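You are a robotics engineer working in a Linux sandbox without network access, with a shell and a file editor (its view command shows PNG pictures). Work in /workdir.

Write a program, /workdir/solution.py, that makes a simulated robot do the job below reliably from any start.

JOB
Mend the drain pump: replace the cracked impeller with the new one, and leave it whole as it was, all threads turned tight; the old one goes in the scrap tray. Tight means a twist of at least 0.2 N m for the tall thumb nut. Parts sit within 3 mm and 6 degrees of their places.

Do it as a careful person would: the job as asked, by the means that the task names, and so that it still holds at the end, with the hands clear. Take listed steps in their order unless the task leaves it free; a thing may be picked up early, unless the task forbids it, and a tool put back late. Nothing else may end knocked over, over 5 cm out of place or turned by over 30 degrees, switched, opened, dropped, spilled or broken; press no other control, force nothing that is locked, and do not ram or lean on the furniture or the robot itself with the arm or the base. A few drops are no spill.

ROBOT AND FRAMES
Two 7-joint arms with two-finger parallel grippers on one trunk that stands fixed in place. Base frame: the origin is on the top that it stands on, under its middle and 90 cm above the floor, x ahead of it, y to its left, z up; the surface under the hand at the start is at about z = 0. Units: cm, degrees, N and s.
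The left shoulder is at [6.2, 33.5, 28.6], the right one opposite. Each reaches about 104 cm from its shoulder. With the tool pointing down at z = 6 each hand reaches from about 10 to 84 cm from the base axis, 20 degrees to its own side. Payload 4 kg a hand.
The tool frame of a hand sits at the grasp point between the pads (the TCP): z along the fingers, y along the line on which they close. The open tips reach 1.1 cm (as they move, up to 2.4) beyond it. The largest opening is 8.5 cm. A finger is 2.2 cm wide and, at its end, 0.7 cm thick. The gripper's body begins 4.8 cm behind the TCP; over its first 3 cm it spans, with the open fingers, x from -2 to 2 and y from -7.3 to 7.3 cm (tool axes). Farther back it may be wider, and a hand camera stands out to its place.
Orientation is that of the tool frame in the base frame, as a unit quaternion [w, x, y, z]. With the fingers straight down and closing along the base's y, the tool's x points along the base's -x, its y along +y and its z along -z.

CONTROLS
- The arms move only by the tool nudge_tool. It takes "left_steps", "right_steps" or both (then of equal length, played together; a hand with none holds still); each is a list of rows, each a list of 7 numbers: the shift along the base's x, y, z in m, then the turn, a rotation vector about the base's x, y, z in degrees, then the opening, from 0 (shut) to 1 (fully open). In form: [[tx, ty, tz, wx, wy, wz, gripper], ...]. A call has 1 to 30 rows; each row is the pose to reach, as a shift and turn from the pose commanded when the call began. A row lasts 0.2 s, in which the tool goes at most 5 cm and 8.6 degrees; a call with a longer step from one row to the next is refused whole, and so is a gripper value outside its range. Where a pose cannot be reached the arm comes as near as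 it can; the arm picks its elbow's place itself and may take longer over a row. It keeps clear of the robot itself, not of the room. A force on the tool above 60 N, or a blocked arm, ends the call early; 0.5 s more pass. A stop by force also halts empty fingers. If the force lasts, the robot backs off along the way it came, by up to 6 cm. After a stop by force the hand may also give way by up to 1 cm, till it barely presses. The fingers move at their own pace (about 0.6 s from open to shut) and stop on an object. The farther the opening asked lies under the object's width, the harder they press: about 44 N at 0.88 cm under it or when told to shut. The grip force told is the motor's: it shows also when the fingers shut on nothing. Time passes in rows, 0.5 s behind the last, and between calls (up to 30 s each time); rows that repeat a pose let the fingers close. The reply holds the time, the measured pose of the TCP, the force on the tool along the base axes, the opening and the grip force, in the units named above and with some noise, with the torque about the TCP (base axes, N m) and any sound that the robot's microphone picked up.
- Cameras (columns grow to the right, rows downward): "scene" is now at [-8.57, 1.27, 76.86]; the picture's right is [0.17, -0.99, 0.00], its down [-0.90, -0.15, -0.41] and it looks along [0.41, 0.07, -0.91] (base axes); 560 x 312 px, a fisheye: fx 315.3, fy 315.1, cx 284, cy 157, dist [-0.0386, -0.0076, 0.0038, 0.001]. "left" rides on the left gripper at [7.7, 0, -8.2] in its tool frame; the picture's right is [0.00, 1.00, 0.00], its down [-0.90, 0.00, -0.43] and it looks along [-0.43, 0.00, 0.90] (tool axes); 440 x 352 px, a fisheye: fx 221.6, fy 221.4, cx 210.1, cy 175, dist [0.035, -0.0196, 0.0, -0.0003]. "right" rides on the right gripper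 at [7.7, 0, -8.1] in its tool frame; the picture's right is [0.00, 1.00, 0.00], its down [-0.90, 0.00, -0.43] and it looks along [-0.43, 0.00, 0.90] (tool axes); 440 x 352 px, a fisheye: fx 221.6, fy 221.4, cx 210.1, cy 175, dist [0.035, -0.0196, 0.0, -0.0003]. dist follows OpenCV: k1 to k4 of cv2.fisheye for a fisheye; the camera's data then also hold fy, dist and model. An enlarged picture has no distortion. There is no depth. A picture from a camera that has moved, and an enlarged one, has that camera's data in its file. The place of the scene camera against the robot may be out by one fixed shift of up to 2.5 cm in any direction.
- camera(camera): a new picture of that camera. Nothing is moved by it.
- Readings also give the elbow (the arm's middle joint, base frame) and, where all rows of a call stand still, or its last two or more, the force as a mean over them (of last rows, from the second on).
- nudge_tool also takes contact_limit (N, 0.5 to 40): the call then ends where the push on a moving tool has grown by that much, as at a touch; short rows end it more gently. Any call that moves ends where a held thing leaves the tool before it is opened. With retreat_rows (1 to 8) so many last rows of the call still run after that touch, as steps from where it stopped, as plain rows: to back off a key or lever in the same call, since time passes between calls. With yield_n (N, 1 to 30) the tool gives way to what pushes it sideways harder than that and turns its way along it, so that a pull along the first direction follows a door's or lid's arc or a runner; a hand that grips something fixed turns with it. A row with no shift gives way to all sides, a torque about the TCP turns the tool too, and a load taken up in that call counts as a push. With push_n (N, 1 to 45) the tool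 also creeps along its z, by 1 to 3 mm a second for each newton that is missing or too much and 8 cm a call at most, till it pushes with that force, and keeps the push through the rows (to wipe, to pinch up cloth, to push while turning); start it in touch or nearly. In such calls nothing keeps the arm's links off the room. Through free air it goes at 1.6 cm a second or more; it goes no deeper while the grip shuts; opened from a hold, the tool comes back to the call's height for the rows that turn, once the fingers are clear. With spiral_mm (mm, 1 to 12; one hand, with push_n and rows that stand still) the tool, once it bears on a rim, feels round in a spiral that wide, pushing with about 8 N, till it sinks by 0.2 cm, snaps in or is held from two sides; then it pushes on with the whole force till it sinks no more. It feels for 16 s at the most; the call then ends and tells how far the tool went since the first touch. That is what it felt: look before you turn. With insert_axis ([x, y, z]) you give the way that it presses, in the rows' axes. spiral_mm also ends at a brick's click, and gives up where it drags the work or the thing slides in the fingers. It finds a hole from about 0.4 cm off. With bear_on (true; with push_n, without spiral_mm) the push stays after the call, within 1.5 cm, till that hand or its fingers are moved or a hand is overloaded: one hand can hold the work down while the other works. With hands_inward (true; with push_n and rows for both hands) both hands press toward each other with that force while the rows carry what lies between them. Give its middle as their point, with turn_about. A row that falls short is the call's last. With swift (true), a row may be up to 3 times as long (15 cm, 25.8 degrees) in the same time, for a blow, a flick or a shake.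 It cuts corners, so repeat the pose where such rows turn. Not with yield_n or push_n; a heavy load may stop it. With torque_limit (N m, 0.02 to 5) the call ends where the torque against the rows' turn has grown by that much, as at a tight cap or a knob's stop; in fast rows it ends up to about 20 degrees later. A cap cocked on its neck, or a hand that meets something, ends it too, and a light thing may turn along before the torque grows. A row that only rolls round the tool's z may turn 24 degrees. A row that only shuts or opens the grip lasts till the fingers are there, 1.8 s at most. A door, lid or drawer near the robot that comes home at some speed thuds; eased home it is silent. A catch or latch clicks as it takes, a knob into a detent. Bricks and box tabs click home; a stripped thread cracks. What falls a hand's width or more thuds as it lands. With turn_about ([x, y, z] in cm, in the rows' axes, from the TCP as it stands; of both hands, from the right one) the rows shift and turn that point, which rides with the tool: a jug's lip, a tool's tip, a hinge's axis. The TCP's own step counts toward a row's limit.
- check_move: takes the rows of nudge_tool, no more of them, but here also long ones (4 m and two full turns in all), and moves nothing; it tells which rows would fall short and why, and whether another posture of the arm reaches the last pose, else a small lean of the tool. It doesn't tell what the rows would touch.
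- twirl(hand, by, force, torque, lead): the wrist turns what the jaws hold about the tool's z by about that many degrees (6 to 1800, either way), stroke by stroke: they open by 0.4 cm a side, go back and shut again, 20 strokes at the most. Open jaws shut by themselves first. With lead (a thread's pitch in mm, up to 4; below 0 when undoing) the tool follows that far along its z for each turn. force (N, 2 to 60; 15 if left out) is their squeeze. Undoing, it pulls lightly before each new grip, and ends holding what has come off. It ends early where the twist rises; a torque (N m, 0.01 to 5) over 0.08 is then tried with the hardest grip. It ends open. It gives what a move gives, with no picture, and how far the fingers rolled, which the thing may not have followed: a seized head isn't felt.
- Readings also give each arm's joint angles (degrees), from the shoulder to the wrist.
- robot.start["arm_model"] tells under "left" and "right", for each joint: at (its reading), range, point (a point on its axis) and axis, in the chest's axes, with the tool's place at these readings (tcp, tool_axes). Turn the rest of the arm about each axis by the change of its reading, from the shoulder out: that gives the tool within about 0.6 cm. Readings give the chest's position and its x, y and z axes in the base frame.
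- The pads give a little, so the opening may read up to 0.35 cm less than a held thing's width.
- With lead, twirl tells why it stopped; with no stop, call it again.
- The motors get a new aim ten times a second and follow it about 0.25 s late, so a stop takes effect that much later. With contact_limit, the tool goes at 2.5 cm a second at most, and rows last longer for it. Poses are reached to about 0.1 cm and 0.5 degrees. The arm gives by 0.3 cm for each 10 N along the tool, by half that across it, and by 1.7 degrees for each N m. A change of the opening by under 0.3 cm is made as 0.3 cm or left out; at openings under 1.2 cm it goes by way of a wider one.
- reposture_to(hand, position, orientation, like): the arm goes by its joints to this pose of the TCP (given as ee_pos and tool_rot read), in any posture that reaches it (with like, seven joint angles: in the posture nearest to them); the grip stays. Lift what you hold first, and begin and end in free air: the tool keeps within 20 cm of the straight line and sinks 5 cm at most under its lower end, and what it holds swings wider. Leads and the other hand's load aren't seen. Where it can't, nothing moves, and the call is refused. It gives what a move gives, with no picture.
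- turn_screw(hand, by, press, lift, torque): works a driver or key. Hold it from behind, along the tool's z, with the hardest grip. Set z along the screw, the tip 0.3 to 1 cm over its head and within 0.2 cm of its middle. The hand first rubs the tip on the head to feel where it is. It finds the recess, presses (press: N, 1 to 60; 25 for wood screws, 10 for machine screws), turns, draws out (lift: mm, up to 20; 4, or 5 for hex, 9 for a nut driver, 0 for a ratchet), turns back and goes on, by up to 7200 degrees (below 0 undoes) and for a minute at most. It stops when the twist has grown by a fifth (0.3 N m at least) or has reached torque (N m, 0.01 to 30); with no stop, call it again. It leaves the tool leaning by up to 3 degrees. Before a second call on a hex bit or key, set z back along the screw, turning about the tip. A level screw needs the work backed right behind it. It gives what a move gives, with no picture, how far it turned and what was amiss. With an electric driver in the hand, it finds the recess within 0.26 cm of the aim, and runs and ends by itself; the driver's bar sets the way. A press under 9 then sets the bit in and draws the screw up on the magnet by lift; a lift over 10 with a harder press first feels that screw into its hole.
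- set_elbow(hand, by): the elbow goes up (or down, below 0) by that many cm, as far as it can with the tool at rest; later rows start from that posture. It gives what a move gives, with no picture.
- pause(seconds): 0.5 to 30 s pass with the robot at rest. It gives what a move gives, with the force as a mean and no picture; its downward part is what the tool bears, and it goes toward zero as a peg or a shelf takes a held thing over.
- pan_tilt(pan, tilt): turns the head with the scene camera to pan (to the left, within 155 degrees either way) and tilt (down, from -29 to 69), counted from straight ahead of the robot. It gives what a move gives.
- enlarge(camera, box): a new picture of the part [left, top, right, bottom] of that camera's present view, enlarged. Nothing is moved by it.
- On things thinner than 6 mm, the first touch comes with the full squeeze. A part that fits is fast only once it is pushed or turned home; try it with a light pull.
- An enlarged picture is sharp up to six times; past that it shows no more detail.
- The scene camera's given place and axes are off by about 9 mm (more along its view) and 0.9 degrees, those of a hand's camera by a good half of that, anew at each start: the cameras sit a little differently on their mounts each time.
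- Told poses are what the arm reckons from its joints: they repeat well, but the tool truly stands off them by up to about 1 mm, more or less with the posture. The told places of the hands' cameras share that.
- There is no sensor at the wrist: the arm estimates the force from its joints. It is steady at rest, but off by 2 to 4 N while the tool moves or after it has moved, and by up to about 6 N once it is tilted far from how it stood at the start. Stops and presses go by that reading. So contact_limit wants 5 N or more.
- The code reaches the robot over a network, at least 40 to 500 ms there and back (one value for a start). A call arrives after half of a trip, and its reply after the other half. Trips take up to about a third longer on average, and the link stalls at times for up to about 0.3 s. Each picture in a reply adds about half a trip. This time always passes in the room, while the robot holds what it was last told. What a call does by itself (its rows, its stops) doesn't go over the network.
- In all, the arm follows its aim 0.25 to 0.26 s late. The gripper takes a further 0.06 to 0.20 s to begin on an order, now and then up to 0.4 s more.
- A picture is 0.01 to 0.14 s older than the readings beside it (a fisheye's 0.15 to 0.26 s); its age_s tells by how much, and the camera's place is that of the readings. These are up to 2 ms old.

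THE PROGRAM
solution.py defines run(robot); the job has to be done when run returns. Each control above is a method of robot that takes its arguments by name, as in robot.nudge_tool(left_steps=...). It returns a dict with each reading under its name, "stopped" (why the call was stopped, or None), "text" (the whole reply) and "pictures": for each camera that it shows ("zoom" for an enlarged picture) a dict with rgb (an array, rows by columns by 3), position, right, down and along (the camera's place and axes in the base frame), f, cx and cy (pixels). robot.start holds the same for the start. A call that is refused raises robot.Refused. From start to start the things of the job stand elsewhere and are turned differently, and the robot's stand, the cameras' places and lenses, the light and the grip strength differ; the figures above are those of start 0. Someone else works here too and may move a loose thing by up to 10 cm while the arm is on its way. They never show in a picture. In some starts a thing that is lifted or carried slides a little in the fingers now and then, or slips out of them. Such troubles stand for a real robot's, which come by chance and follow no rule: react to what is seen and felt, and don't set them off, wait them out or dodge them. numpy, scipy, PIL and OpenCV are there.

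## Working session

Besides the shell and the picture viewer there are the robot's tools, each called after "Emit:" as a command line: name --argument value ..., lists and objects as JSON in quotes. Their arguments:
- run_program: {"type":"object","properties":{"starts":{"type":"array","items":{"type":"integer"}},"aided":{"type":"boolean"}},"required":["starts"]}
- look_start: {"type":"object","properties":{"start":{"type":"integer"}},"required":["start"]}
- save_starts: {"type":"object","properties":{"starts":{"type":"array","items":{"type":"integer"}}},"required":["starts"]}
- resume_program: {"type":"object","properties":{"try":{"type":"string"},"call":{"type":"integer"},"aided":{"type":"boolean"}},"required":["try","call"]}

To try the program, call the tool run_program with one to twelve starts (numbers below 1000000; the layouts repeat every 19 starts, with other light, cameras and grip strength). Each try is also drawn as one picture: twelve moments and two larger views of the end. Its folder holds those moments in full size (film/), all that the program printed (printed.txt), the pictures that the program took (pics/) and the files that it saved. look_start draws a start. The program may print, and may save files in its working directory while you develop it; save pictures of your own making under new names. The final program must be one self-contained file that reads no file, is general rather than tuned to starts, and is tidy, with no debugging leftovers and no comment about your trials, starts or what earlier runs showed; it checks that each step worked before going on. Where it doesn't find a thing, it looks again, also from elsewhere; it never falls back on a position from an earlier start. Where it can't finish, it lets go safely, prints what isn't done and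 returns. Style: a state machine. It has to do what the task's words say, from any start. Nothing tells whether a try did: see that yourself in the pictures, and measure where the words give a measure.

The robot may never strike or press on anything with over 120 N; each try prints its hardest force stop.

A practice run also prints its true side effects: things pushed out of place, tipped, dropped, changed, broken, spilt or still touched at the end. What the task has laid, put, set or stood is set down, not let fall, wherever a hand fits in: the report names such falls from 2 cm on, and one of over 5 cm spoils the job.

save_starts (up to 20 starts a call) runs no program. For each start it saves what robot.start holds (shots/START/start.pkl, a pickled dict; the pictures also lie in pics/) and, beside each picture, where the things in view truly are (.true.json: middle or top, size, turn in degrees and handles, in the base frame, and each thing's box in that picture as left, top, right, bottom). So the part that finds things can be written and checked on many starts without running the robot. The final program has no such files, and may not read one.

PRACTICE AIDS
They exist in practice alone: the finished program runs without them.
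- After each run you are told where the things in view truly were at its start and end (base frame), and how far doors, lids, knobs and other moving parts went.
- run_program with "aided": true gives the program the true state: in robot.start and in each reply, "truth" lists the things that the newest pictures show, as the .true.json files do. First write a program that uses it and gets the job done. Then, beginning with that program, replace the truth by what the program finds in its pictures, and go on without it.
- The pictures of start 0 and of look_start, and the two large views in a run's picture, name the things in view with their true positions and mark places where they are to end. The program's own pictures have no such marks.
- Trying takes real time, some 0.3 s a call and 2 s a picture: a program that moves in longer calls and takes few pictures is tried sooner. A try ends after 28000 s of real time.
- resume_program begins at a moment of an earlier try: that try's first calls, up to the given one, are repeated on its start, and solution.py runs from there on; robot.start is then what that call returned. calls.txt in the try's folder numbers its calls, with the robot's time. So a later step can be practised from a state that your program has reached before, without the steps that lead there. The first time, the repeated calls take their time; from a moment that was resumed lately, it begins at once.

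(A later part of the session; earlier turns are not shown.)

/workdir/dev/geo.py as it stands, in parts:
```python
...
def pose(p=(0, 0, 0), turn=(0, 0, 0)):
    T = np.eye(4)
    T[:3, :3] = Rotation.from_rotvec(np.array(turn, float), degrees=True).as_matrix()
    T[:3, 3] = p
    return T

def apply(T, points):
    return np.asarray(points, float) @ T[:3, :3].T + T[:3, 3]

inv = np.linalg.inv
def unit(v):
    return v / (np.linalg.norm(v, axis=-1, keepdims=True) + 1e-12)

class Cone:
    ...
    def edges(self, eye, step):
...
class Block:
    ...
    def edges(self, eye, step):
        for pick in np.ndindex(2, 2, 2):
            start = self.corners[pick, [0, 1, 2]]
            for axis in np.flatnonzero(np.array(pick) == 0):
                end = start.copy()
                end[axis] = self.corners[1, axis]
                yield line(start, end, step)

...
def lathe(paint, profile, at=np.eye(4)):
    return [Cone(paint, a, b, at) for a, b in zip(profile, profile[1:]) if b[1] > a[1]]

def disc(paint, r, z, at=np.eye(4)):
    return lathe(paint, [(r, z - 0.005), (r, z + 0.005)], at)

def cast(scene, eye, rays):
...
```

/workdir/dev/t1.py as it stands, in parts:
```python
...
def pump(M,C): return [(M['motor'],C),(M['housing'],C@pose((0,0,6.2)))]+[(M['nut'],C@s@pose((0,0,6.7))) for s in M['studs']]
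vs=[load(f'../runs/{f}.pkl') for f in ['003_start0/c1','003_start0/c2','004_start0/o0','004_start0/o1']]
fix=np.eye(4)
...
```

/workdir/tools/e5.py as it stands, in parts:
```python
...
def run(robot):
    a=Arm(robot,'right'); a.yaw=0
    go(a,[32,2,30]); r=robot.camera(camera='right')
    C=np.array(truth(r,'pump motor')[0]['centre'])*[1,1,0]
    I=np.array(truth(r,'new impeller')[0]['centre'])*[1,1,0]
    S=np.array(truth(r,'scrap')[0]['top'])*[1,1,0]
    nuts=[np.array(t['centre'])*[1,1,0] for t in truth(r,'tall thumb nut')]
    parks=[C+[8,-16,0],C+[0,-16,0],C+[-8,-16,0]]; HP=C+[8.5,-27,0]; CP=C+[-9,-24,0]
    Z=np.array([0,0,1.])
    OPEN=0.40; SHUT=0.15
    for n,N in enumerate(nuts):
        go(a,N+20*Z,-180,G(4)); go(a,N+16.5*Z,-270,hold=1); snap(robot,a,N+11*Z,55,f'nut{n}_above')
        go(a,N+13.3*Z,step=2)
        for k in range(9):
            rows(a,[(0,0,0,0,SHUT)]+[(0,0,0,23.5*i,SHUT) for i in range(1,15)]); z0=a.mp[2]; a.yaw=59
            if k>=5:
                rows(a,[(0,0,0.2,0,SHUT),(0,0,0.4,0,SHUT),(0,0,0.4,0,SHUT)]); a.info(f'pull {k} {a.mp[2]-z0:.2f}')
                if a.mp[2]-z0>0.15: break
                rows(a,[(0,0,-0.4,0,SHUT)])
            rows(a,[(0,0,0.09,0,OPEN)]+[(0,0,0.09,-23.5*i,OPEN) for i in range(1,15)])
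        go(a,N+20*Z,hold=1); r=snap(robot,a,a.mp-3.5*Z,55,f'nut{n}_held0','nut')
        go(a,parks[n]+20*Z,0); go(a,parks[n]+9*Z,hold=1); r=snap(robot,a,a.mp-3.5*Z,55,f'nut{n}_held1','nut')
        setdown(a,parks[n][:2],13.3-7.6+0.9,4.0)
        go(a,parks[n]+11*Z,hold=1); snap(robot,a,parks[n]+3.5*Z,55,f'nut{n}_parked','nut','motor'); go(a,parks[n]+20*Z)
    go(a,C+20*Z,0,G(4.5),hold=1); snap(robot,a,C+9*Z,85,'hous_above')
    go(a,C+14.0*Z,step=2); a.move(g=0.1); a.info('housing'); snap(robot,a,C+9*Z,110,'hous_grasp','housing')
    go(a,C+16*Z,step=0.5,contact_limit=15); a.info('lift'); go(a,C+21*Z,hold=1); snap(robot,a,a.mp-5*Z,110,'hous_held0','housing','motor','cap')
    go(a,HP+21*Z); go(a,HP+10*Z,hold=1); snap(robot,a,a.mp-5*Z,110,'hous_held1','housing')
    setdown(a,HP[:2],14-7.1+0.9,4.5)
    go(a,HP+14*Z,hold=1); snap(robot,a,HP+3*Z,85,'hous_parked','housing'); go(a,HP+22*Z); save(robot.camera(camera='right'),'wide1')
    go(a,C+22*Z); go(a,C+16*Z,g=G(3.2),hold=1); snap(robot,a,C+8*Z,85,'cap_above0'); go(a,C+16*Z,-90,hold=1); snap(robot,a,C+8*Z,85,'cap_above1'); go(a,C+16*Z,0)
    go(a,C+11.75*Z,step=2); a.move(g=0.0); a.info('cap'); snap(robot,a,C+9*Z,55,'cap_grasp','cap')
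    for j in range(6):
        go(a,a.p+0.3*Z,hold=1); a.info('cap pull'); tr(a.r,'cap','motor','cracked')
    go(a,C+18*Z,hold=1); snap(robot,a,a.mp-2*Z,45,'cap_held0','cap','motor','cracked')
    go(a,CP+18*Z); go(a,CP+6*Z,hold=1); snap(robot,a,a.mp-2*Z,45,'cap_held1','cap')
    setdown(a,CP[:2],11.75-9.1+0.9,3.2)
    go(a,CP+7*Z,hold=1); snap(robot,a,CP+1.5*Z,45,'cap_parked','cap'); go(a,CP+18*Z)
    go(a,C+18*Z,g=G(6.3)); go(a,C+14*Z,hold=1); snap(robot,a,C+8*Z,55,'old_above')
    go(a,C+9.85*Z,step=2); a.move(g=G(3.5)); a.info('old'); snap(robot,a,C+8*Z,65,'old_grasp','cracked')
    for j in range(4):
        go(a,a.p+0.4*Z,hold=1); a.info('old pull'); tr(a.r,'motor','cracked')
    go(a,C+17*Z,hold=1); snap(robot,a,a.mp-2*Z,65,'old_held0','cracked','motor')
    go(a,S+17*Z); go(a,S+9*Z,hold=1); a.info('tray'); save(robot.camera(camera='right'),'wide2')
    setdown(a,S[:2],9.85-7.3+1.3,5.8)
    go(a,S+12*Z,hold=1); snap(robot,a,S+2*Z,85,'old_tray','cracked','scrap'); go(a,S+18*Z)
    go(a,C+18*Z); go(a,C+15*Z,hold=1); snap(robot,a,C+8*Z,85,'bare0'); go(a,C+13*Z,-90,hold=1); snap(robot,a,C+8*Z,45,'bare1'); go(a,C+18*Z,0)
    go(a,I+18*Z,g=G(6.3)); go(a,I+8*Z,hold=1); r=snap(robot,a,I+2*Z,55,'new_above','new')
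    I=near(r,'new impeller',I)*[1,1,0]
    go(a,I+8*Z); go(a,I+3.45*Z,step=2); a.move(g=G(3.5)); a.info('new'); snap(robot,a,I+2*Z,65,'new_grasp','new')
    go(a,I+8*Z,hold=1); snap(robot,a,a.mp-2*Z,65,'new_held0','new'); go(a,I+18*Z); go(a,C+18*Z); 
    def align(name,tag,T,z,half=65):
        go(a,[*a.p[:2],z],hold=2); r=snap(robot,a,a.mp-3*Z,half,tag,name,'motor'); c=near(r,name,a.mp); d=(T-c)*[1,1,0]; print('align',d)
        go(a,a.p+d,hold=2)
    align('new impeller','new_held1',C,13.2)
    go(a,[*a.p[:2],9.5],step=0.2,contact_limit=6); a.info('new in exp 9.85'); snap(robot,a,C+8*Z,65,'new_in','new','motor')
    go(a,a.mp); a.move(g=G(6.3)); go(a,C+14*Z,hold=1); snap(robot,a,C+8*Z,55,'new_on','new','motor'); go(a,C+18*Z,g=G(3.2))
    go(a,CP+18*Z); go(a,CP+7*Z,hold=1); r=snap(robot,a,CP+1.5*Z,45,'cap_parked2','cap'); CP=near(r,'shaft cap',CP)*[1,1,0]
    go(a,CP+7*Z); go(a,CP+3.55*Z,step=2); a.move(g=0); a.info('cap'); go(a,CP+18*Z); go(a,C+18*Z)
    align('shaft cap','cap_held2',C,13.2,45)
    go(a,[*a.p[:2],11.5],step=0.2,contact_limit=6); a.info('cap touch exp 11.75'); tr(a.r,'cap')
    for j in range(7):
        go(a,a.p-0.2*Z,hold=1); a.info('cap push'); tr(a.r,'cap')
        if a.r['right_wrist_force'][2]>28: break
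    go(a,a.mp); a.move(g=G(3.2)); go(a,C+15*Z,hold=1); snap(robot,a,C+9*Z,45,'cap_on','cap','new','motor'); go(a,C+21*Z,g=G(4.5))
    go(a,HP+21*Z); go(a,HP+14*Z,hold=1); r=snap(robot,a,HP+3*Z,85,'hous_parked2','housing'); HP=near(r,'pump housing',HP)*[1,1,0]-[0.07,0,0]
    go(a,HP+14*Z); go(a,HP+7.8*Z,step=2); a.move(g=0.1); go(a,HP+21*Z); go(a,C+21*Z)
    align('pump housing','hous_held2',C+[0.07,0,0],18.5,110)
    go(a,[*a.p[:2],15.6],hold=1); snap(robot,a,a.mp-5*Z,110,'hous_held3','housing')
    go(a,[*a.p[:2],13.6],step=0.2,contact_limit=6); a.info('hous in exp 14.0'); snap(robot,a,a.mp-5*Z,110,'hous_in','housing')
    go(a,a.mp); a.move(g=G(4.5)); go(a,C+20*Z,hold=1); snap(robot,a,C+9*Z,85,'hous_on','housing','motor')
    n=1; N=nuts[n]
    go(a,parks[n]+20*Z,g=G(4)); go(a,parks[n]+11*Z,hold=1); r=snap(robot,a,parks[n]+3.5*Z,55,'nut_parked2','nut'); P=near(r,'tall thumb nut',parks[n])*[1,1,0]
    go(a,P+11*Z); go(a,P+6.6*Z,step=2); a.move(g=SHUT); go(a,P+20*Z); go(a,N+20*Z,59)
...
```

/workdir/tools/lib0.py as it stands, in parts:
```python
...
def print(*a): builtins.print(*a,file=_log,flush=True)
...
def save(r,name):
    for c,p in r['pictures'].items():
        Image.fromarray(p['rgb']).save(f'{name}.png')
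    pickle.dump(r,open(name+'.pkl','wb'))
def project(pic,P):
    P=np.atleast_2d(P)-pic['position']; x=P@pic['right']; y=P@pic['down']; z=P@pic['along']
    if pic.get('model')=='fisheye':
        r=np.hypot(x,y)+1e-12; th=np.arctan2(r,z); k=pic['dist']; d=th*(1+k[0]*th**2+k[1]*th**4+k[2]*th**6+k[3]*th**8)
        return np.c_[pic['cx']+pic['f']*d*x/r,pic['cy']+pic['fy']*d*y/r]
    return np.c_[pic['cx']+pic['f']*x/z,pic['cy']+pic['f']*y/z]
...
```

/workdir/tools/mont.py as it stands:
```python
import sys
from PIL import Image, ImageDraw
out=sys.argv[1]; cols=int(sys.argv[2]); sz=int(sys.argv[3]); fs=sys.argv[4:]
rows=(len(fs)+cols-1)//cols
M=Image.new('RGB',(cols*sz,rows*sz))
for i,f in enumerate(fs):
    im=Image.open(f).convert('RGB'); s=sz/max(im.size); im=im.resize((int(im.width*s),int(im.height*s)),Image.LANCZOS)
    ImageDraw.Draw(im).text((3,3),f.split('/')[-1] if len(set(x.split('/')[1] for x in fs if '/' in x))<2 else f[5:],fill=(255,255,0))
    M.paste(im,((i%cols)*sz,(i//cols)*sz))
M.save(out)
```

View /workdir/v/m1.png

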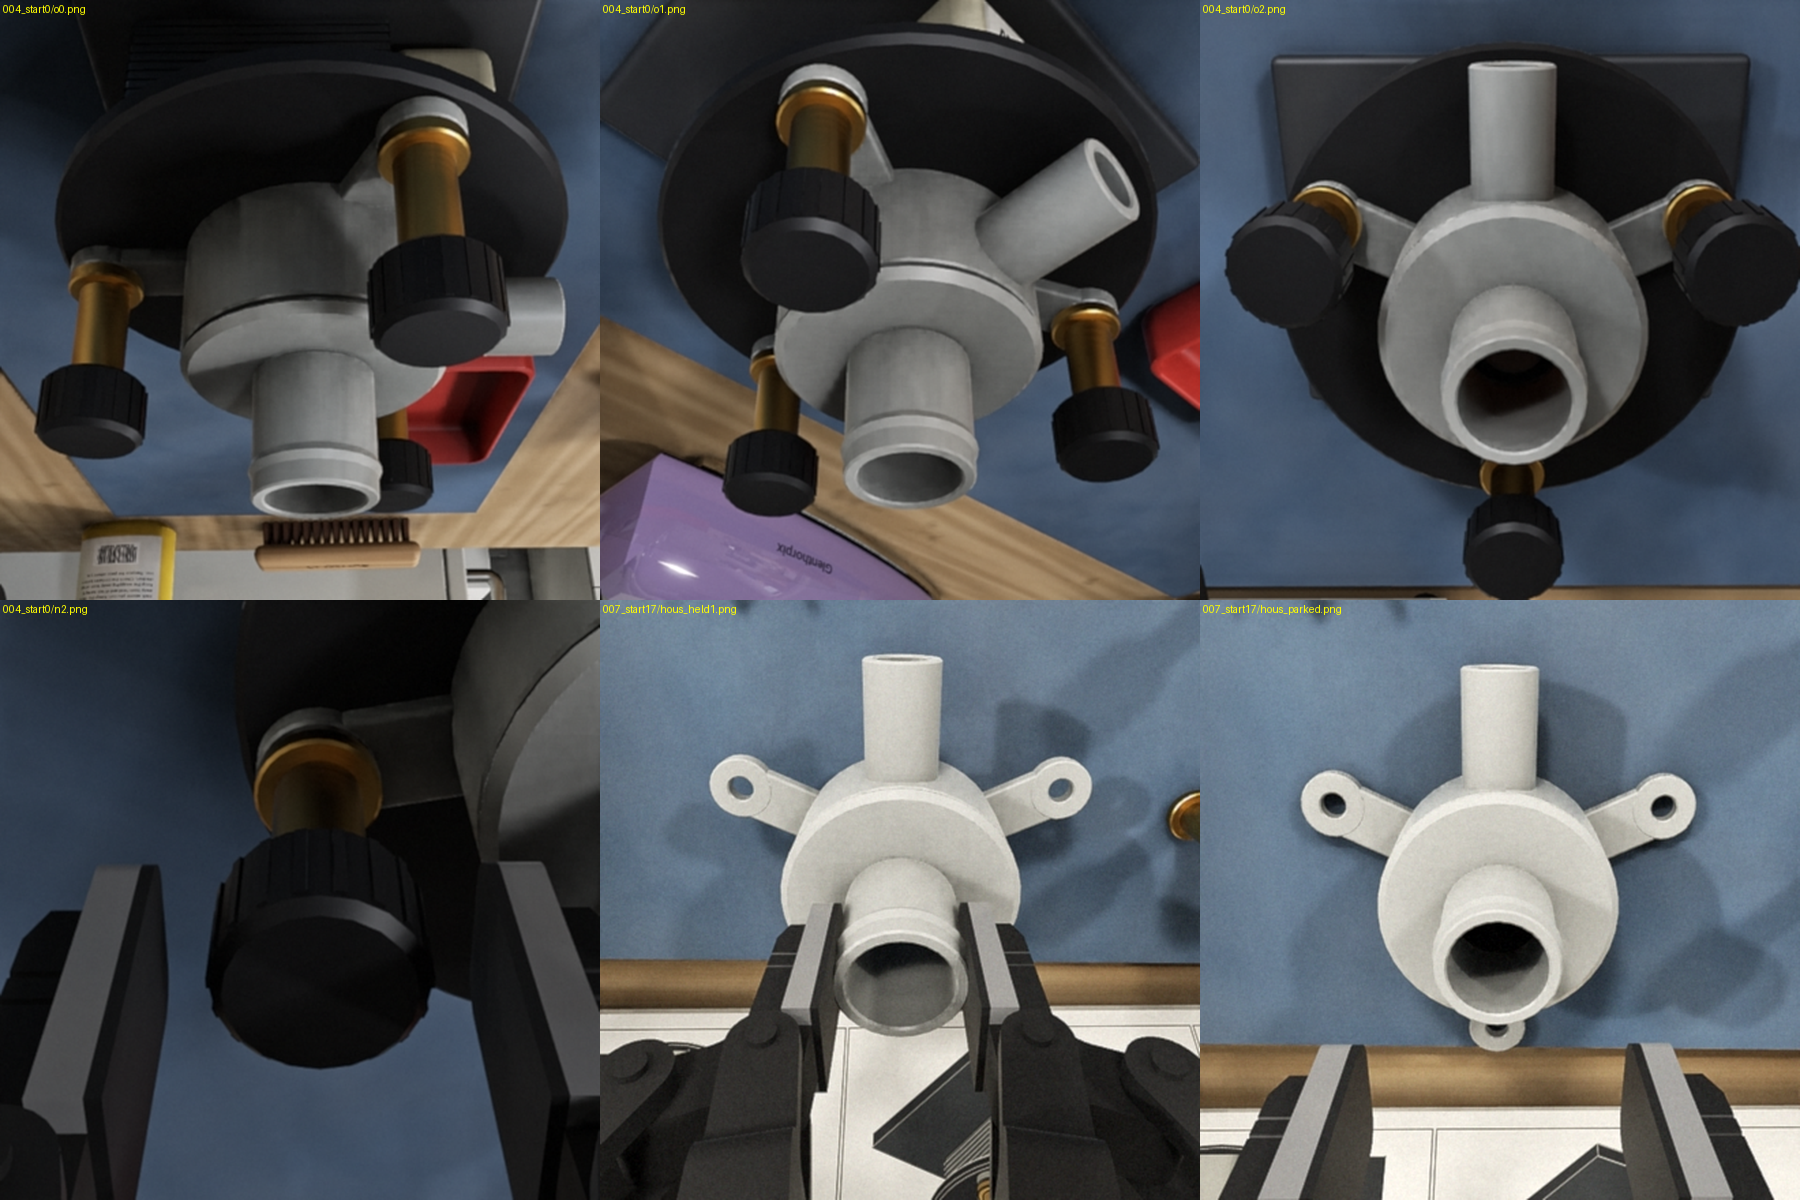

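```bash
cd /workdir/dev; cat > models.py <<'EOF'
from geo import *
ROOM,BOARD,BLACK,GREY,WHITE,BRASS,ORANGE,RED,BROWN,STEEL,HOLE,HAND=range(12)
PALETTE=np.sqrt(np.array([(170,135,95),(80,102,132),(30,30,33),(160,160,158),(195,193,190),(150,100,35),(220,112,35),(160,50,38),(112,72,40),(150,148,145),(55,52,52),(60,60,62)],float))
P0=dict(
 n_cr=0.88,n_c0=0.1,n_cz=0.35,n_sr=0.6,n_hz=3.2,n_hr=1.25,n_hc=4.42,n_hr2=1.08,
 c_r=0.8,c_0=0.05,c_z=1.35,c_r2=0.66,
 i_r=2.4,i_0=0.03,i_z=0.2,i_hr=0.8,i_vr=2.33,i_vt=0.13,i_vz=1.78,i_br=0.45,
 h_r=3.2,h_z=3.5,h_z2=3.7,h_ir=1.4,h_br=1.5,h_bz=6.0,h_tr=1.4,h_bore=1.17,h_or=1.0,h_oz=1.8,h_ol=6.2,h_ew=0.7,h_ez=0.45,h_e0=0.05,h_er=0.9,h_hole=0.38,
 m_fr=6.6,m_fz=5.9,m_ft=6.15,m_ro=3.0,m_ri=2.75,m_rz=6.25,m_br=0.75,m_bz=6.4,m_sr=0.4,m_sr2=0.28,m_str=0.3,m_stz=8.2,m_sc=8.05,m_str2=0.2,m_px=5.8,m_py=7.5,m_pz=0.55,
 s_r=5.4,s_a=115.,
)
def build(P):
    g=type('P',(),P)
    angs=(0,g.s_a,-g.s_a)
    studs=[pose(turn=(0,0,a))@pose((g.s_r,0,0)) for a in angs]
    M={}
    M['nut']=lathe(BRASS,[(g.n_cr,g.n_c0),(g.n_cr,g.n_cz),(g.n_sr,g.n_cz),(g.n_sr,g.n_hz)])+lathe(BLACK,[(g.n_hr,g.n_hz),(g.n_hr,g.n_hc),(g.n_hr2,4.6)])
    M['cap']=lathe(ORANGE,[(g.c_r,g.c_0),(g.c_r,g.c_z),(g.c_r2,1.5)])
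    for nm,pt in (('new',WHITE),('old',BROWN)):
        M[nm]=lathe(pt,[(g.i_r,g.i_0),(g.i_r,g.i_z),(g.i_hr,g.i_z),(g.i_hr,1.8)])+[Block(pt,(-g.i_vt,-g.i_vr,0.1),(g.i_vt,g.i_vr,min(g.i_vz,9)),pose(turn=(0,0,a))) for a in (0,60,120)]+disc(HOLE,g.i_br,1.81)
    H=lathe(GREY,[(g.h_r,0),(g.h_r,g.h_z),(g.h_ir,g.h_z),(g.h_ir,g.h_bz-0.4),(g.h_br,g.h_bz),(g.h_tr,6.6)])+disc(HOLE,g.h_bore,6.6)
    H+=lathe(GREY,[(g.h_or,2.5),(g.h_or,g.h_ol)],pose((0,0,g.h_oz),(0,-90,0)))
    for s in studs:
        H+=[Block(GREY,(-3,-g.h_ew,g.h_e0),(-0.5,g.h_ew,g.h_ez),s)]+lathe(GREY,[(g.h_er,g.h_e0),(g.h_er,0.5)],s)+disc(HOLE,g.h_hole,0.5,s)
    M['housing']=H
    m=lathe(BLACK,[(g.m_fr,g.m_fz),(g.m_fr,g.m_ft)])+[Block(BLACK,(-g.m_px,-g.m_py,0),(g.m_px,g.m_py,g.m_pz))]+disc(RED,g.m_ro,g.m_rz)+disc(BLACK,g.m_ri,g.m_rz+0.01)+lathe(BRASS,[(g.m_br,6.2),(g.m_br,g.m_bz)])+lathe(HOLE,[(g.m_sr,6.4),(g.m_sr,8.88)])+lathe(STEEL,[(g.m_sr,8.88),(g.m_sr2,9.0)])
    for s in studs: m+=lathe(STEEL,[(g.m_str,6.2),(g.m_str,g.m_sc),(g.m_str2,g.m_stz)],s)
    M['motor']=m
    M['studs']=studs
    M['board']=[Block(BOARD,(-14.5,-44,-0.9),(14.5,44,0))]
    return M
def tip(w): return 1.1+np.sqrt(32.66-(w/2-0.6)**2)-4.398
def hand(w):
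    t=tip(w); S=[Block(HAND,(-2.2,-8,-7),(2.2,8,-4.6))]
    for s in (1,-1):
        S+=[Block(HAND,(-1.2,s*(w/2-0.08),t-4),(1.2,s*(w/2+0.8),t+0.08)),Block(HAND,(-1.4,s*(w/2+0.5),t-4),(1.4,s*(w/2+1.7),t-0.5)),Block(HAND,(-2.1,s*(w/2-0.3),-7),(2.1,s*8,t-2.8))]
    return S
EOF
cat > view0.py <<'EOF'
from models import *
import pickle
np.set_printoptions(precision=3,suppress=True,linewidth=170)
MOUNT=np.eye(4); MOUNT[:3,:3]=np.array([[0,1,0],[-.9025,0,-.4307],[-.4307,0,.9025]]).T; MOUNT[:3,3]=[7.76,0,-8.14]
class View:
    def __init__(s,pic,w=8.5):
        s.pic=pic; s.told=np.eye(4); s.told[:3,:3]=Rotation.from_matrix(np.c_[pic['right'],pic['down'],pic['along']]).as_matrix(); s.told[:3,3]=pic['position']
        s.tool=s.told@inv(MOUNT); s.w=w; s.rgb=pic['rgb']; s.cam=s.told
        s.img=cv2.GaussianBlur(np.sqrt(pic['rgb'].astype(np.float32)),(0,0),0.8)
    def project(s,P):
        Q=apply(inv(s.cam),P); pic=s.pic
        if pic.get('model')=='fisheye':
            r=np.hypot(Q[...,0],Q[...,1])+1e-9; th=np.arctan2(r,Q[...,2]); d=th*np.polyval([*pic['dist'][::-1],1],th*th)/r
        else: d=1/Q[...,2]
        return Q[...,:2]*d[...,None]*[pic['f'],pic.get('fy',pic['f'])]+[pic['cx'],pic['cy']]
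    def colours(s,P):
        uv=s.project(P).astype(np.float32)
        return cv2.remap(s.img,uv[...,0],uv[...,1],cv2.INTER_LINEAR,borderMode=cv2.BORDER_REPLICATE)
def rawpts(view,solids,T,step):
    eye=view.cam[:3,3]; pts=[];tan=[];own=[]
    for so in solids:
        F=T@so.at
        for p,t in so.edges(apply(inv(F),eye),step):
            pts.append(apply(F,p)); tan.append(t@F[:3,:3].T); own+= [so.paint]*len(p)
    return np.vstack(pts),np.vstack(tan),np.array(own)
def outline(view,solids,T,others,step):
    eye=view.cam[:3,3]; pts,tan,own=rawpts(view,solids,T,step)
    idx=np.arange(len(pts))
    side=unit(np.cross(tan,pts-eye)); scene=[(solids,T),*others,(hand(view.w),view.tool)]
    d=[cast(scene,eye,pts+s*0.02*side-eye) for s in (1,-1)]
    (d1,p1),(d2,p2)=d; tol=0.25/np.linalg.norm(pts-eye,axis=1)
    a=(p1==own)&(abs(d1-1)<tol)&(d2>1-tol/5); b=(p2==own)&(abs(d2-1)<tol)&(d1>1-tol/5)
    keep=(a|b)&(p1!=p2)&(p1!=HAND)&(p2!=HAND)
    out=np.where(a[:,None],-side,side); beyond=np.where(a,p2,p1)
    uv=view.project(pts); h,w=view.rgb.shape[:2]; keep&=(uv>4).all(1)&(uv<[w-5,h-5]).all(1)
    return pts[keep],tan[keep],out[keep],(PALETTE[beyond]-PALETTE[own])[keep],idx[keep]
def measure(view,pts,tan,out,change,reach):
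    px=np.median(np.linalg.norm(pts-view.cam[:3,3],axis=1))/view.pic['f']
    step=max(reach/12,0.7*px); n=int(np.ceil(reach/step))+2; s=np.arange(-n,n+1)*step
    prof=sum(view.colours(pts[:,None]+s[:,None]*out[:,None]+k*max(step,1.5*px)*tan[:,None]) for k in (-1,0,1))/3
    g=np.einsum('nsc,nc->ns',prof[:,2:]-prof[:,:-2],unit(change)); s=s[1:-1]
    a,b,c=g[:,:-2],g[:,1:-1],g[:,2:]; s=s[1:-1]
    sc=np.where((b>=a)&(b>=c),np.sqrt(np.maximum(b,0)),0)*np.exp(-0.5*(s/reach)**2)
    i=sc.argmax(1); j=np.arange(len(i)); a,b,c=a[j,i],b[j,i],c[j,i]
    off=s[i]+np.clip(0.5*(a-c)/np.minimum(a-2*b+c,-1e-6),-1,1)*step
    return off,np.clip((b-0.2)/0.8,0,1)*(sc[j,i]>0)
def load(f,w=8.5):
    r=pickle.load(open(f,'rb')); v=View(list(r['pictures'].values())[0],w); v.truth=r.get('truth',[]); v.name=f; return v
def draw(view,scene,scale=1.5,step=0.12,skip=()):
    im=cv2.resize(view.rgb[:,:,::-1].copy(),None,fx=scale,fy=scale,interpolation=cv2.INTER_CUBIC)
    for i,(so,T) in enumerate(scene):
        if i in skip: continue
        p=outline(view,so,T,scene[:i]+scene[i+1:],step)[0]
        for u,v in (view.project(p)+0.5)*scale-0.5: cv2.circle(im,(int(u*16),int(v*16)),12,(0,255,0),-1,cv2.LINE_AA,4)
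    return im
EOF
cat > ba.py <<'EOF'
# bundle adjustment of the shape parameters
from view0 import *
import sys,json,os,glob
P=dict(P0)
if os.path.exists('P.json'): P.update({k:v for k,v in json.load(open('P.json')).items() if k in P})
keys=list(P)
def T_(v,name,k=0):
    ts=[t for t in v.truth if name in t['name']]; return ts
def upright(t,z=None,dx=0):
    c=t['centre']; return pose((c[0],c[1],t['foot_top_z'][0] if z is None else z),(0,0,t['yaw']+90))@pose((dx,0,0))
items=[]  # (run, view, base pose, list of (kind, rel fn))
def asm(*names):
    def f(M):
        L=[]
        for n in names:
            if n=='motor': L.append(('motor',np.eye(4)))
            elif n=='housing': L.append(('housing',pose((0,0,6.2))))
            elif n=='nuts': L+=[('nut',s@pose((0,0,6.7))) for s in M['studs']]
            elif n in('old','new'): L.append((n,pose((0,0,6.4))))
            elif n=='cap': L.append(('cap',pose((0,0,8.2))))
            else: L.append((n[1:],np.eye(4)))
        return L
    return f
def add(run,f,w,what,*names):
    fn=f'../runs/{run}/{f}.pkl'
    if not os.path.exists(fn): return
    v=load(fn,w); ts=T_(v,what)
    if not ts: return
    t=min(ts,key=lambda t:np.hypot(*(np.array(t['centre'][:2])-v.tool[:2,3])))
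    if t['tilt']>1 or abs(t['foot_top_z'][0]-0.9)>0.11: return
    items.append([run.split('_')[1],v,upright(t,0.9,-0.1 if 'hous' in what else 0),asm(*names)])
full=('motor','housing','nuts')
for f in ('c1','c2'): add('003_start0',f,8.5,'pump motor',*full)
for f in ('a1','a2'): add('003_start0',f,8.5,'new imp','.new')
for f in ('o0','o1','o2'): add('004_start0',f,8.5,'pump motor',*full)
for s in (1,2,3,5,6,10,14,17):
    for f in ('p0','p1','p2'): add(f'005_start{s}',f,8.5,'pump motor',*full)
    add(f'005_start{s}','i0',8.5,'new imp','.new')
for s in (0,3,10,17):
    r=f'007_start{s}'
    for n in range(3): add(r,f'nut{n}_parked',4,'thumb nut','.nut')
    add(r,'nut0_above',4,'pump motor',*full)
    add(r,'hous_above',4.5,'pump motor','motor','housing'); add(r,'hous_parked',4.5,'pump housing','.housing')
    for f in ('cap_above0','cap_above1'): add(r,f,3.2,'pump motor','motor','old','cap')
    add(r,'cap_parked',3.2,'shaft cap','.cap'); add(r,'new_above',6.3,'new imp','.new')
    if s in (0,3):
        add(r,'old_above',6.3,'pump motor','motor','old'); add(r,'bare0',5.8,'pump motor','motor'); add(r,'bare1',5.8,'pump motor','motor'); add(r,'new_on',6.3,'pump motor','motor','new')
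runs=sorted(set(i[0] for i in items)); print(len(items),runs)
fix={r:np.eye(4) for r in runs}; T0=[i[2].copy() for i in items]
if os.path.exists('fix.pkl'): fix.update(pickle.load(open('fix.pkl','rb')))
FLOOR=[Block(BOARD,(-100,-100,0),(100,100,0.9))]
def lsq6(T): return np.r_[T[:3,3],Rotation.from_matrix(T[:3,:3]).as_rotvec(degrees=True)]
nk=len(keys); N=nk+6*len(runs)+4*len(items)
for reach,shape in eval(sys.argv[1]):
    M=build(P); Ms=[build({**P,k:P[k]+1e-5}) for k in keys] if shape else []
    rowsJ=[];rowsr=[];rowsw=[];who=[]
    for ii,(run,v,T,f) in enumerate(items):
        v.cam=v.told@fix[run]; L=f(M); sc=[(M[k],T@R) for k,R in L]
        for j,(k,R) in enumerate(L):
            p,t,o,ch,idx=outline(v,*sc[j],sc[:j]+sc[j+1:]+[(FLOOR,np.eye(4))],0.2)
            if not len(p): continue
            off,w=measure(v,p,t,o,ch,reach)
            J=np.zeros((len(p),N),np.float32)
            for kk,M2 in enumerate(Ms):
                if keys[kk][0] not in ('s',{'new':'i','old':'i'}.get(k,k[0])): continue
                q=rawpts(v,M2[k],T@f(M2)[j][1],0.2)[0]
                if len(q)>idx.max():
                    d=((q[idx]-p)*o).sum(1)/1e-5
                    if abs(d).max()<50: J[:,kk]=d
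            a=nk+6*runs.index(run); Rc=v.cam[:3,:3]
            J[:,a:a+3]=-o@Rc; J[:,a+3:a+6]=-np.radians(np.cross(p-v.cam[:3,3],o))@Rc
            a=nk+6*len(runs)+4*ii; J[:,a:a+3]=o; J[:,a+3]=np.radians(np.cross(p-T[:3,3],o))[:,2]
            rowsJ.append(J);rowsr.append(off);rowsw.append(w);who+=[ii]*len(p)
    J=np.vstack(rowsJ);r=np.concatenate(rowsr);w=np.concatenate(rowsw);who=np.array(who)
    sig=np.r_[[0.15]*nk,[.5,.5,.5,.6,.6,.6]*len(runs),[.08,.08,.02,.5]*len(items)]
    cur=np.r_[[P[k]-P0[k] for k in keys],np.concatenate([lsq6(fix[r_]) for r_ in runs]),np.concatenate([np.r_[i[2][:3,3]-t0[:3,3],lsq6(i[2]@inv(t0))[5]] for i,t0 in zip(items,T0)])]
    x=np.zeros(N)
    for it in range(5):
        e=r-J@x; W=(w/(1+(e/(reach/3))**2)/0.06**2).astype(np.float32)
        x=np.linalg.solve((J.T@(J*W[:,None])).astype(float)+np.diag(sig**-2.),J.T@(W*r)-cur/sig**2)
    e=r-J@x; print(reach,len(r),np.median(abs(e[w>0.5])),flush=True)
    if shape:
        for k,d in zip(keys,x): P[k]+=float(d)
    for i,run in enumerate(runs): d=x[nk+6*i:nk+6*i+6]; fix[run]=fix[run]@pose(d[:3],d[3:])
    for ii,it in enumerate(items):
        d=x[nk+6*len(runs)+4*ii:][:4]; it[2]=pose(d[:3])@it[2]@pose(turn=(0,0,d[3]))
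print({k:round(v,2) for k,v in P.items()})
for r_ in runs: print(r_,lsq6(fix[r_]))
json.dump(P,open('P.json','w')); pickle.dump(fix,open('fix.pkl','wb'))
M=build(P); os.makedirs('../v/ba',exist_ok=True)
for ii,(run,v,T,f) in enumerate(items):
    v.cam=v.told@fix[run]; sc=[(M[k],T@R) for k,R in f(M)]+[(FLOOR,np.eye(4))]
    nm=v.name[8:-4].replace('/','_'); cv2.imwrite(f'../v/ba/{nm}.png',draw(v,sc,1.4,skip=(len(sc)-1,)))
    m=who==ii
    if len(sys.argv)>2: print(nm,T[:3,3]-T0[ii][:3,3],'sup %.2f'%np.mean((abs(e[m])<0.05)*w[m]))
EOF
rm -f P.json fix.pkl; time python3 ba.py "[(1.0,0),(0.7,0),(0.5,0),(0.3,0),(0.25,1),(0.15,1),(0.1,1),(0.1,1)]"
```

```text
87 ['start0', 'start1', 'start10', 'start14', 'start17', 'start2', 'start3', 'start5', 'start6']
1.0 34937 0.06546927842636574
0.7 34646 0.04818775131090638
0.5 34541 0.043490235991005766
0.3 34673 0.03988738626092681
0.25 34734 0.01087585484316745
0.15 38905 0.010109960476446517
0.1 38919 0.008861495393042835
0.1 37916 0.01082604024386515
{'n_cr': 0.87, 'n_c0': 0.03, 'n_cz': 0.49, 'n_sr': 0.63, 'n_hz': 3.25, 'n_hr': 1.28, 'n_hc': 4.39, 'n_hr2': 1.16, 'c_r': 0.81, 'c_0': 0.07, 'c_z': 1.38, 'c_r2': 0.66, 'i_r': 2.41, 'i_0': 0.12, 'i_z': 0.27, 'i_hr': 0.8, 'i_vr': 2.34, 'i_vt': 0.13, 'i_vz': 1.7, 'i_br': 0.44, 'h_r': 3.31, 'h_z': 3.27, 'h_z2': 3.7, 'h_ir': 1.51, 'h_br': 1.58, 'h_bz': 5.91, 'h_tr': 1.5, 'h_bore': 1.19, 'h_or': 1.02, 'h_oz': 1.72, 'h_ol': 6.2, 'h_ew': 0.81, 'h_ez': 0.45, 'h_e0': 0.1, 'h_er': 0.96, 'h_hole': 0.37, 'm_fr': 6.6, 'm_fz': 5.9, 'm_ft': 6.15, 'm_ro': 3.25, 'm_ri': 2.95, 'm_rz': 6.21, 'm_br': 0.79, 'm_bz': 6.35, 'm_sr': 0.4, 'm_sr2': 0.3, 'm_str': 0.3, 'm_stz': 8.13, 'm_sc': 8.04, 'm_str2': 0.28, 'm_px': 5.95, 'm_py': 7.75, 'm_pz': 0.0, 's_r': 5.41, 's_a': 114.95}
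start0 [-0.123 -0.107  0.457  0.193 -0.201  0.343]
start1 [-0.606  0.459 -0.126 -0.094  0.136 -0.224]
start10 [ 0.032  0.1   -0.862  0.332  0.015 -0.002]
start14 [ 0.128 -0.526  0.363 -0.678 -0.268 -0.059]
start17 [ 0.139  0.089  0.228 -0.424  0.003  0.342]
start2 [-0.026 -0.098  0.39  -0.052 -0.029  0.283]
start3 [-0.183  0.084  0.238 -0.299 -0.237  0.175]
start5 [ 0.36   0.516  0.41  -0.051  0.243 -0.203]
start6 [-0.339  0.623 -0.265  0.031  0.438 -1.013]
real	1m1.338s
user	1m8.591s
sys	0m3.685s
```

```bash
cd /workdir; d=v/ba; python3 tools/mont.py v/m1.png 3 616 $d/004_start0_o0.png $d/004_start0_o1.png $d/007_start0_bare0.png $d/007_start17_hous_parked.png $d/007_start0_cap_above1.png $d/007_start0_nut0_above.png
```

```text
(no output)
```

View /workdir/v/m1.png

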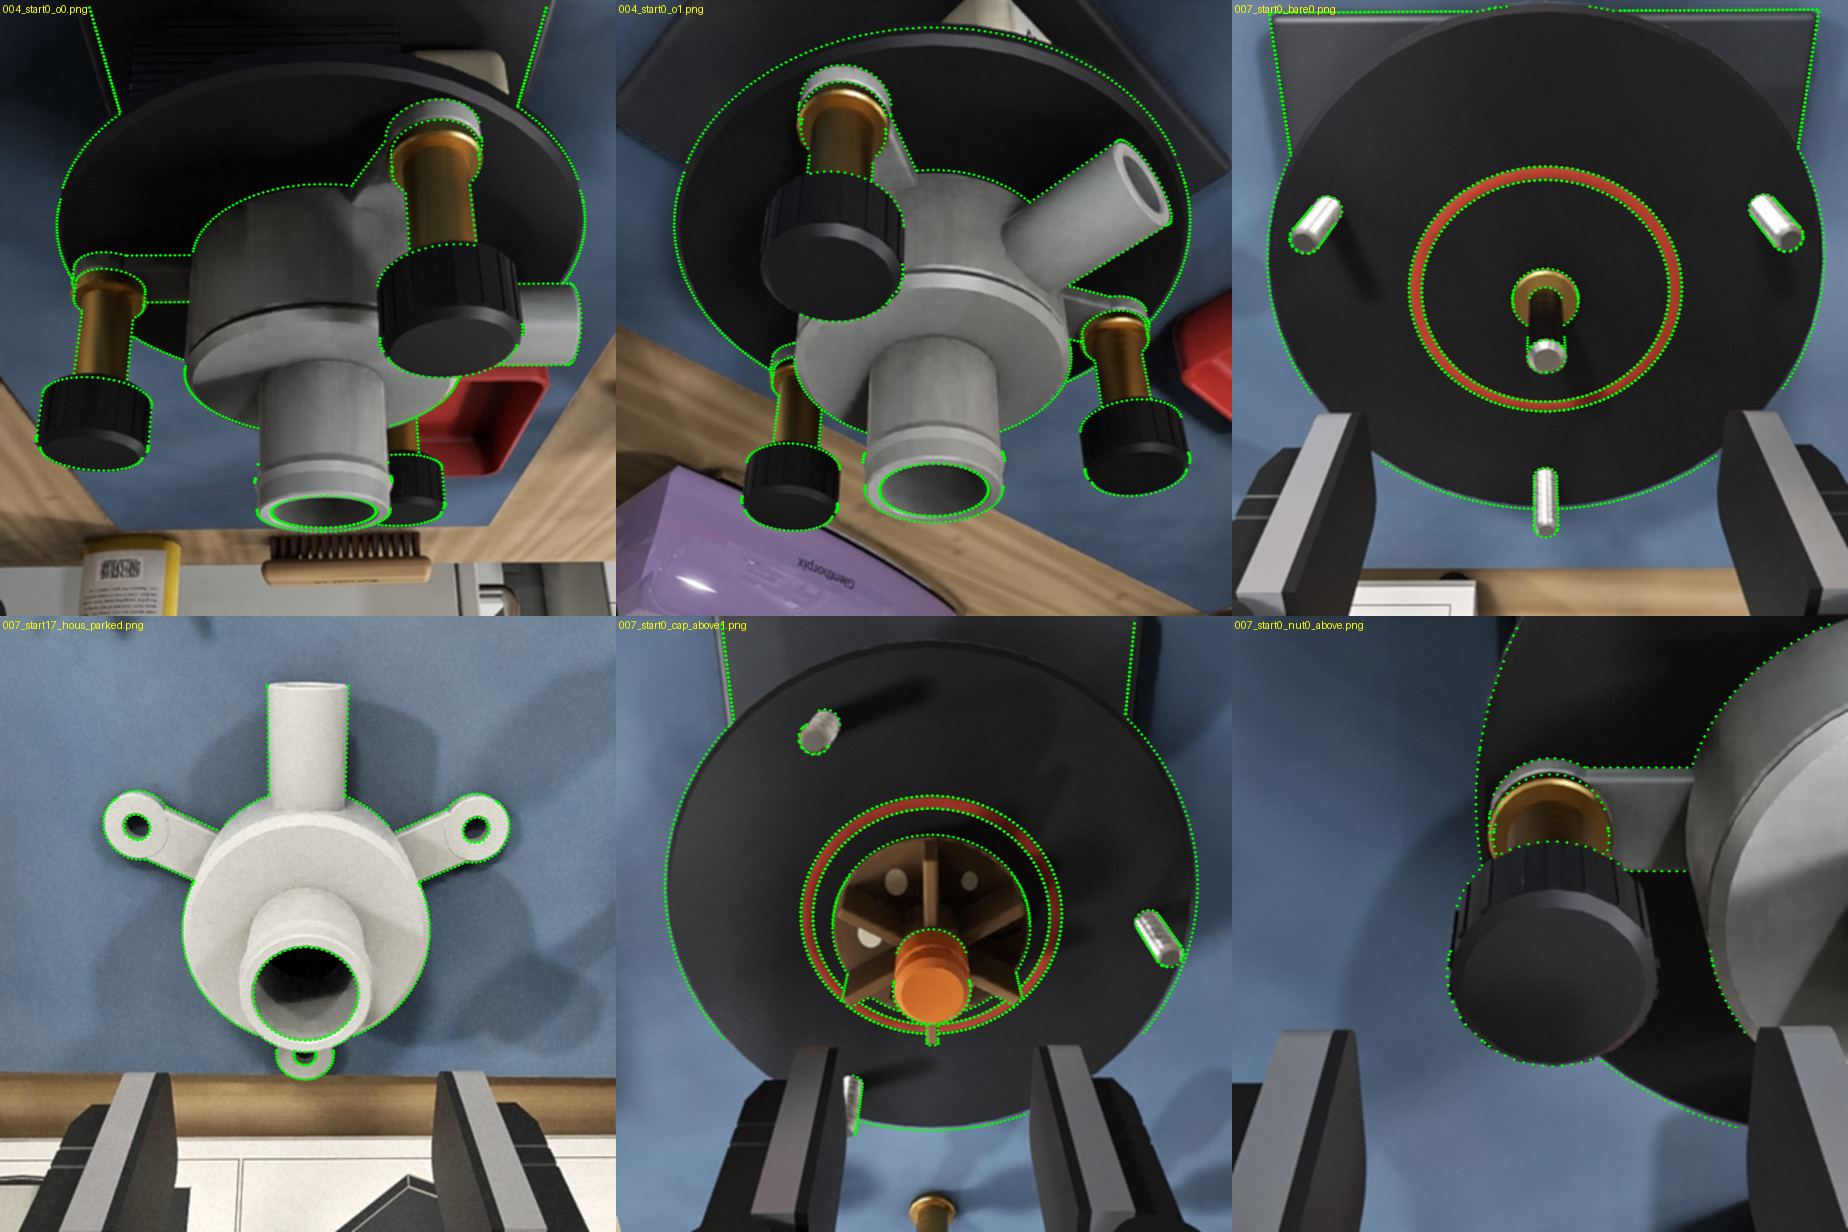

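```bash
cd /workdir/dev; python3 - <<'EOF'
s=open('models.py').read()
s=s.replace("Block(BLACK,(-g.m_px","Block(HAND,(-g.m_px")
open('models.py','w').write(s)
s=open('view0.py').read()
s=s.replace("tol=0.25/np.linalg.norm(pts-eye,axis=1)","tol=1.5/np.linalg.norm(pts-eye,axis=1)").replace("1-tol/5","1-tol/30")
open('view0.py','w').write(s)
import json
P=json.load(open('P.json')); P.update(m_px=5.9,m_py=7.6,m_pz=0.6); json.dump(P,open('P.json','w'))
s=open('models.py').read()
s=s.replace("m_px=5.8,m_py=7.5,m_pz=0.55","m_px=6.0,m_py=7.6,m_pz=0.6")
open('models.py','w').write(s)
EOF
time python3 ba.py "[(0.3,0),(0.2,0),(0.15,1),(0.1,1),(0.1,1)]" v | awk '{printf "%s%s", $0, (NR>16 && NR%2?" | ":"\n")}'; cd ..; d=v/ba; python3 tools/mont.py v/m1.png 4 460 $d/007_start0_nut1_parked.png $d/007_start3_nut1_parked.png $d/007_start17_cap_parked.png $d/007_start3_new_above.png $d/005_start5_p1.png $d/005_start14_i0.png $d/007_start3_old_above.png $d/007_start10_hous_above.png
```

```text
87 ['start0', 'start1', 'start10', 'start14', 'start17', 'start2', 'start3', 'start5', 'start6']
0.3 37282 0.014417006006791369
0.2 37277 0.013582605507404654
0.15 37251 0.009465721587938037
0.1 38215 0.008707079273534115
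0.1 23288 0.009504736564633895
{'n_cr': 0.88, 'n_c0': -0.03, 'n_cz': 0.47, 'n_sr': 0.63, 'n_hz': 3.26, 'n_hr': 1.28, 'n_hc': 4.39, 'n_hr2': 1.17, 'c_r': 0.81, 'c_0': 0.09, 'c_z': 1.4, 'c_r2': 0.66, 'i_r': 2.41, 'i_0': 0.13, 'i_z': 0.28, 'i_hr': 0.8, 'i_vr': 2.34, 'i_vt': 0.14, 'i_vz': 1.71, 'i_br': 0.44, 'h_r': 3.3, 'h_z': 3.28, 'h_z2': 3.7, 'h_ir': 1.52, 'h_br': 1.58, 'h_bz': 5.97, 'h_tr': 1.51, 'h_bore': 1.19, 'h_or': 1.01, 'h_oz': 1.71, 'h_ol': 6.17, 'h_ew': 0.78, 'h_ez': 0.5, 'h_e0': 0.09, 'h_er': 0.96, 'h_hole': 0.37, 'm_fr': 6.6, 'm_fz': 5.9, 'm_ft': 6.15, 'm_ro': 3.29, 'm_ri': 2.95, 'm_rz': 6.22, 'm_br': 0.79, 'm_bz': 6.37, 'm_sr': 0.39, 'm_sr2': 0.37, 'm_str': 0.3, 'm_stz': 8.11, 'm_sc': 8.08, 'm_str2': 0.29, 'm_px': 6.0, 'm_py': 7.6, 'm_pz': 0.6, 's_r': 5.41, 's_a': 114.96}
start0 [-0.146 -0.096  0.429  0.221 -0.124  0.412]
start1 [-0.64   0.468 -0.105 -0.063  0.232 -0.173]
start10 [ 0.006  0.085 -0.872  0.288  0.094 -0.041]
start14 [ 0.075 -0.47   0.336 -0.515 -0.112 -0.004]
start17 [ 0.144  0.096  0.225 -0.412 -0.012  0.32 ]
start2 [-0.034 -0.12   0.405 -0.117 -0.009  0.261]
start3 [-0.171  0.096  0.214 -0.274 -0.267  0.206]
start5 [ 0.37   0.55   0.377  0.044  0.215 -0.223]
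start6 [-0.347  0.601 -0.275 -0.032  0.46  -1.012]
003_start0_c1 [-0.005  0.018 -0.011] sup 0.91 | 003_start0_c2 [-0.042  0.098  0.008] sup 0.85
003_start0_a1 [ 0.028 -0.009 -0.004] sup 1.00 | 003_start0_a2 [ 0.005 -0.013 -0.007] sup 0.97
004_start0_o0 [-0.17   0.035  0.056] sup 0.77 | 004_start0_o1 [-0.182 -0.083 -0.06 ] sup 0.82
004_start0_o2 [-0.033 -0.005  0.027] sup 0.91 | 005_start1_p0 [-0.098 -0.047 -0.002] sup 0.92
005_start1_p1 [-0.03  -0.039  0.003] sup 0.94 | 005_start1_p2 [-0.016 -0.145  0.006] sup 0.84
005_start1_i0 [-0.052 -0.033 -0.008] sup 1.00 | 005_start2_p0 [ 0.088 -0.014 -0.006] sup 0.91
005_start2_p1 [0.049 0.02  0.01 ] sup 0.95 | 005_start2_p2 [0.065 0.075 0.001] sup 0.86
005_start2_i0 [ 0.039  0.004 -0.004] sup 0.98 | 005_start3_p0 [ 0.127 -0.004 -0.013] sup 0.93
005_start3_p1 [0.199 0.146 0.035] sup 0.91 | 005_start3_p2 [0.204 0.171 0.038] sup 0.87
005_start3_i0 [ 0.152  0.016 -0.003] sup 1.00 | 005_start5_p0 [ 0.042  0.021 -0.003] sup 0.91
005_start5_p1 [0.009 0.026 0.002] sup 0.87 | 005_start5_p2 [ 0.014  0.051 -0.003] sup 0.86
005_start5_i0 [0.011 0.019 0.004] sup 0.99 | 005_start6_p0 [ 0.055  0.009 -0.021] sup 0.91
005_start6_p1 [ 0.018  0.019 -0.   ] sup 0.92 | 005_start6_p2 [0.014 0.043 0.019] sup 0.85
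005_start6_i0 [0.025 0.034 0.001] sup 0.98 | 005_start10_p0 [-0.024 -0.122 -0.017] sup 0.92
005_start10_p1 [ 0.06  -0.064  0.001] sup 0.90 | 005_start10_p2 [ 0.097 -0.194 -0.004] sup 0.87
005_start10_i0 [ 0.095 -0.065 -0.001] sup 0.97 | 005_start14_p0 [-0.037 -0.073 -0.004] sup 0.92
005_start14_p1 [-0.041 -0.033  0.006] sup 0.91 | 005_start14_p2 [ 0.015 -0.122 -0.004] sup 0.87
005_start14_i0 [-0.01  -0.025  0.003] sup 0.97 | 005_start17_p0 [-0.048 -0.062 -0.012] sup 0.93
005_start17_p1 [-0.011 -0.094 -0.007] sup 0.94 | 005_start17_p2 [-0.042 -0.154 -0.006] sup 0.83
005_start17_i0 [ 0.03  -0.064 -0.003] sup 0.97 | 007_start0_nut0_parked [-0.053 -0.009 -0.004] sup 0.92
007_start0_nut1_parked [-0.078 -0.024 -0.001] sup 0.95 | 007_start0_nut2_parked [-0.026 -0.027  0.002] sup 0.94
007_start0_nut0_above [-0.097  0.041 -0.001] sup 0.81 | 007_start0_hous_above [ 0.021 -0.062  0.006] sup 0.86
007_start0_hous_parked [-0.002  0.067 -0.025] sup 1.00 | 007_start0_cap_above0 [ 0.009 -0.067  0.005] sup 0.89
007_start0_cap_above1 [-0.127 -0.111 -0.012] sup 0.94 | 007_start0_cap_parked [-0.019 -0.024 -0.004] sup 1.00
007_start0_new_above [-0.019  0.062  0.008] sup 1.00 | 007_start0_old_above [ 0.021 -0.035 -0.006] sup 0.90
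007_start0_bare0 [ 0.029 -0.049  0.022] sup 0.93 | 007_start0_bare1 [-0.09  -0.061 -0.007] sup 0.91
007_start0_new_on [-0.013 -0.04   0.009] sup 0.90 | 007_start3_nut0_parked [-0.027 -0.064 -0.004] sup 0.94
007_start3_nut1_parked [ 0.058 -0.058  0.002] sup 0.93 | 007_start3_nut2_parked [0.049 0.02  0.005] sup 0.97
007_start3_nut0_above [0.217 0.128 0.009] sup 0.87 | 007_start3_hous_above [ 0.    -0.055 -0.009] sup 0.78
007_start3_hous_parked [ 0.003 -0.056 -0.046] sup 0.99 | 007_start3_cap_above0 [ 0.082 -0.033 -0.019] sup 0.92
007_start3_cap_above1 [0.195 0.144 0.035] sup 0.91 | 007_start3_cap_parked [ 0.066 -0.054 -0.002] sup 1.00
007_start3_new_above [-0.     0.033 -0.015] sup 1.00 | 007_start3_old_above [ 0.068 -0.048 -0.004] sup 0.91
007_start3_bare0 [ 0.032 -0.038 -0.028] sup 0.94 | 007_start3_bare1 [0.217 0.128 0.039] sup 0.94
007_start3_new_on [ 0.051 -0.011 -0.017] sup 0.83 | 007_start10_nut0_parked [-0.04  -0.03  -0.004] sup 0.93
007_start10_nut1_parked [ 0.036 -0.065  0.004] sup 0.93 | 007_start10_nut2_parked [ 0.015 -0.04   0.006] sup 0.95
007_start10_nut0_above [-0.003 -0.146 -0.007] sup 0.84 | 007_start10_hous_above [0.044 0.012 0.009] sup 0.80
007_start10_hous_parked [ 0.026 -0.097 -0.023] sup 0.99 | 007_start10_cap_above0 [ 0.026 -0.025  0.019] sup 0.91
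007_start10_cap_above1 [0.103 0.017 0.011] sup 0.92 | 007_start10_cap_parked [-0.034 -0.016 -0.005] sup 1.00
007_start10_new_above [ 0.089 -0.072  0.008] sup 1.00 | 007_start17_nut0_parked [-0.012  0.006  0.002] sup 0.87
007_start17_nut1_parked [ 0.009 -0.04   0.004] sup 0.93 | 007_start17_nut2_parked [0.002 0.013 0.006] sup 0.92
007_start17_nut0_above [-0.083 -0.1   -0.004] sup 0.83 | 007_start17_hous_above [-0.03  -0.111 -0.007] sup 0.83
007_start17_hous_parked [-0.001  0.     0.005] sup 0.99 | 007_start17_cap_above0 [-0.042 -0.066  0.018] sup 0.90
007_start17_cap_above1 [ 0.008 -0.123  0.001] sup 0.94 | 007_start17_cap_parked [-0.034 -0.013 -0.004] sup 1.00
007_start17_new_above [-0.072  0.003  0.006] sup 1.00 | 
real	0m53.811s
user	0m59.449s
sys	0m2.280s
```

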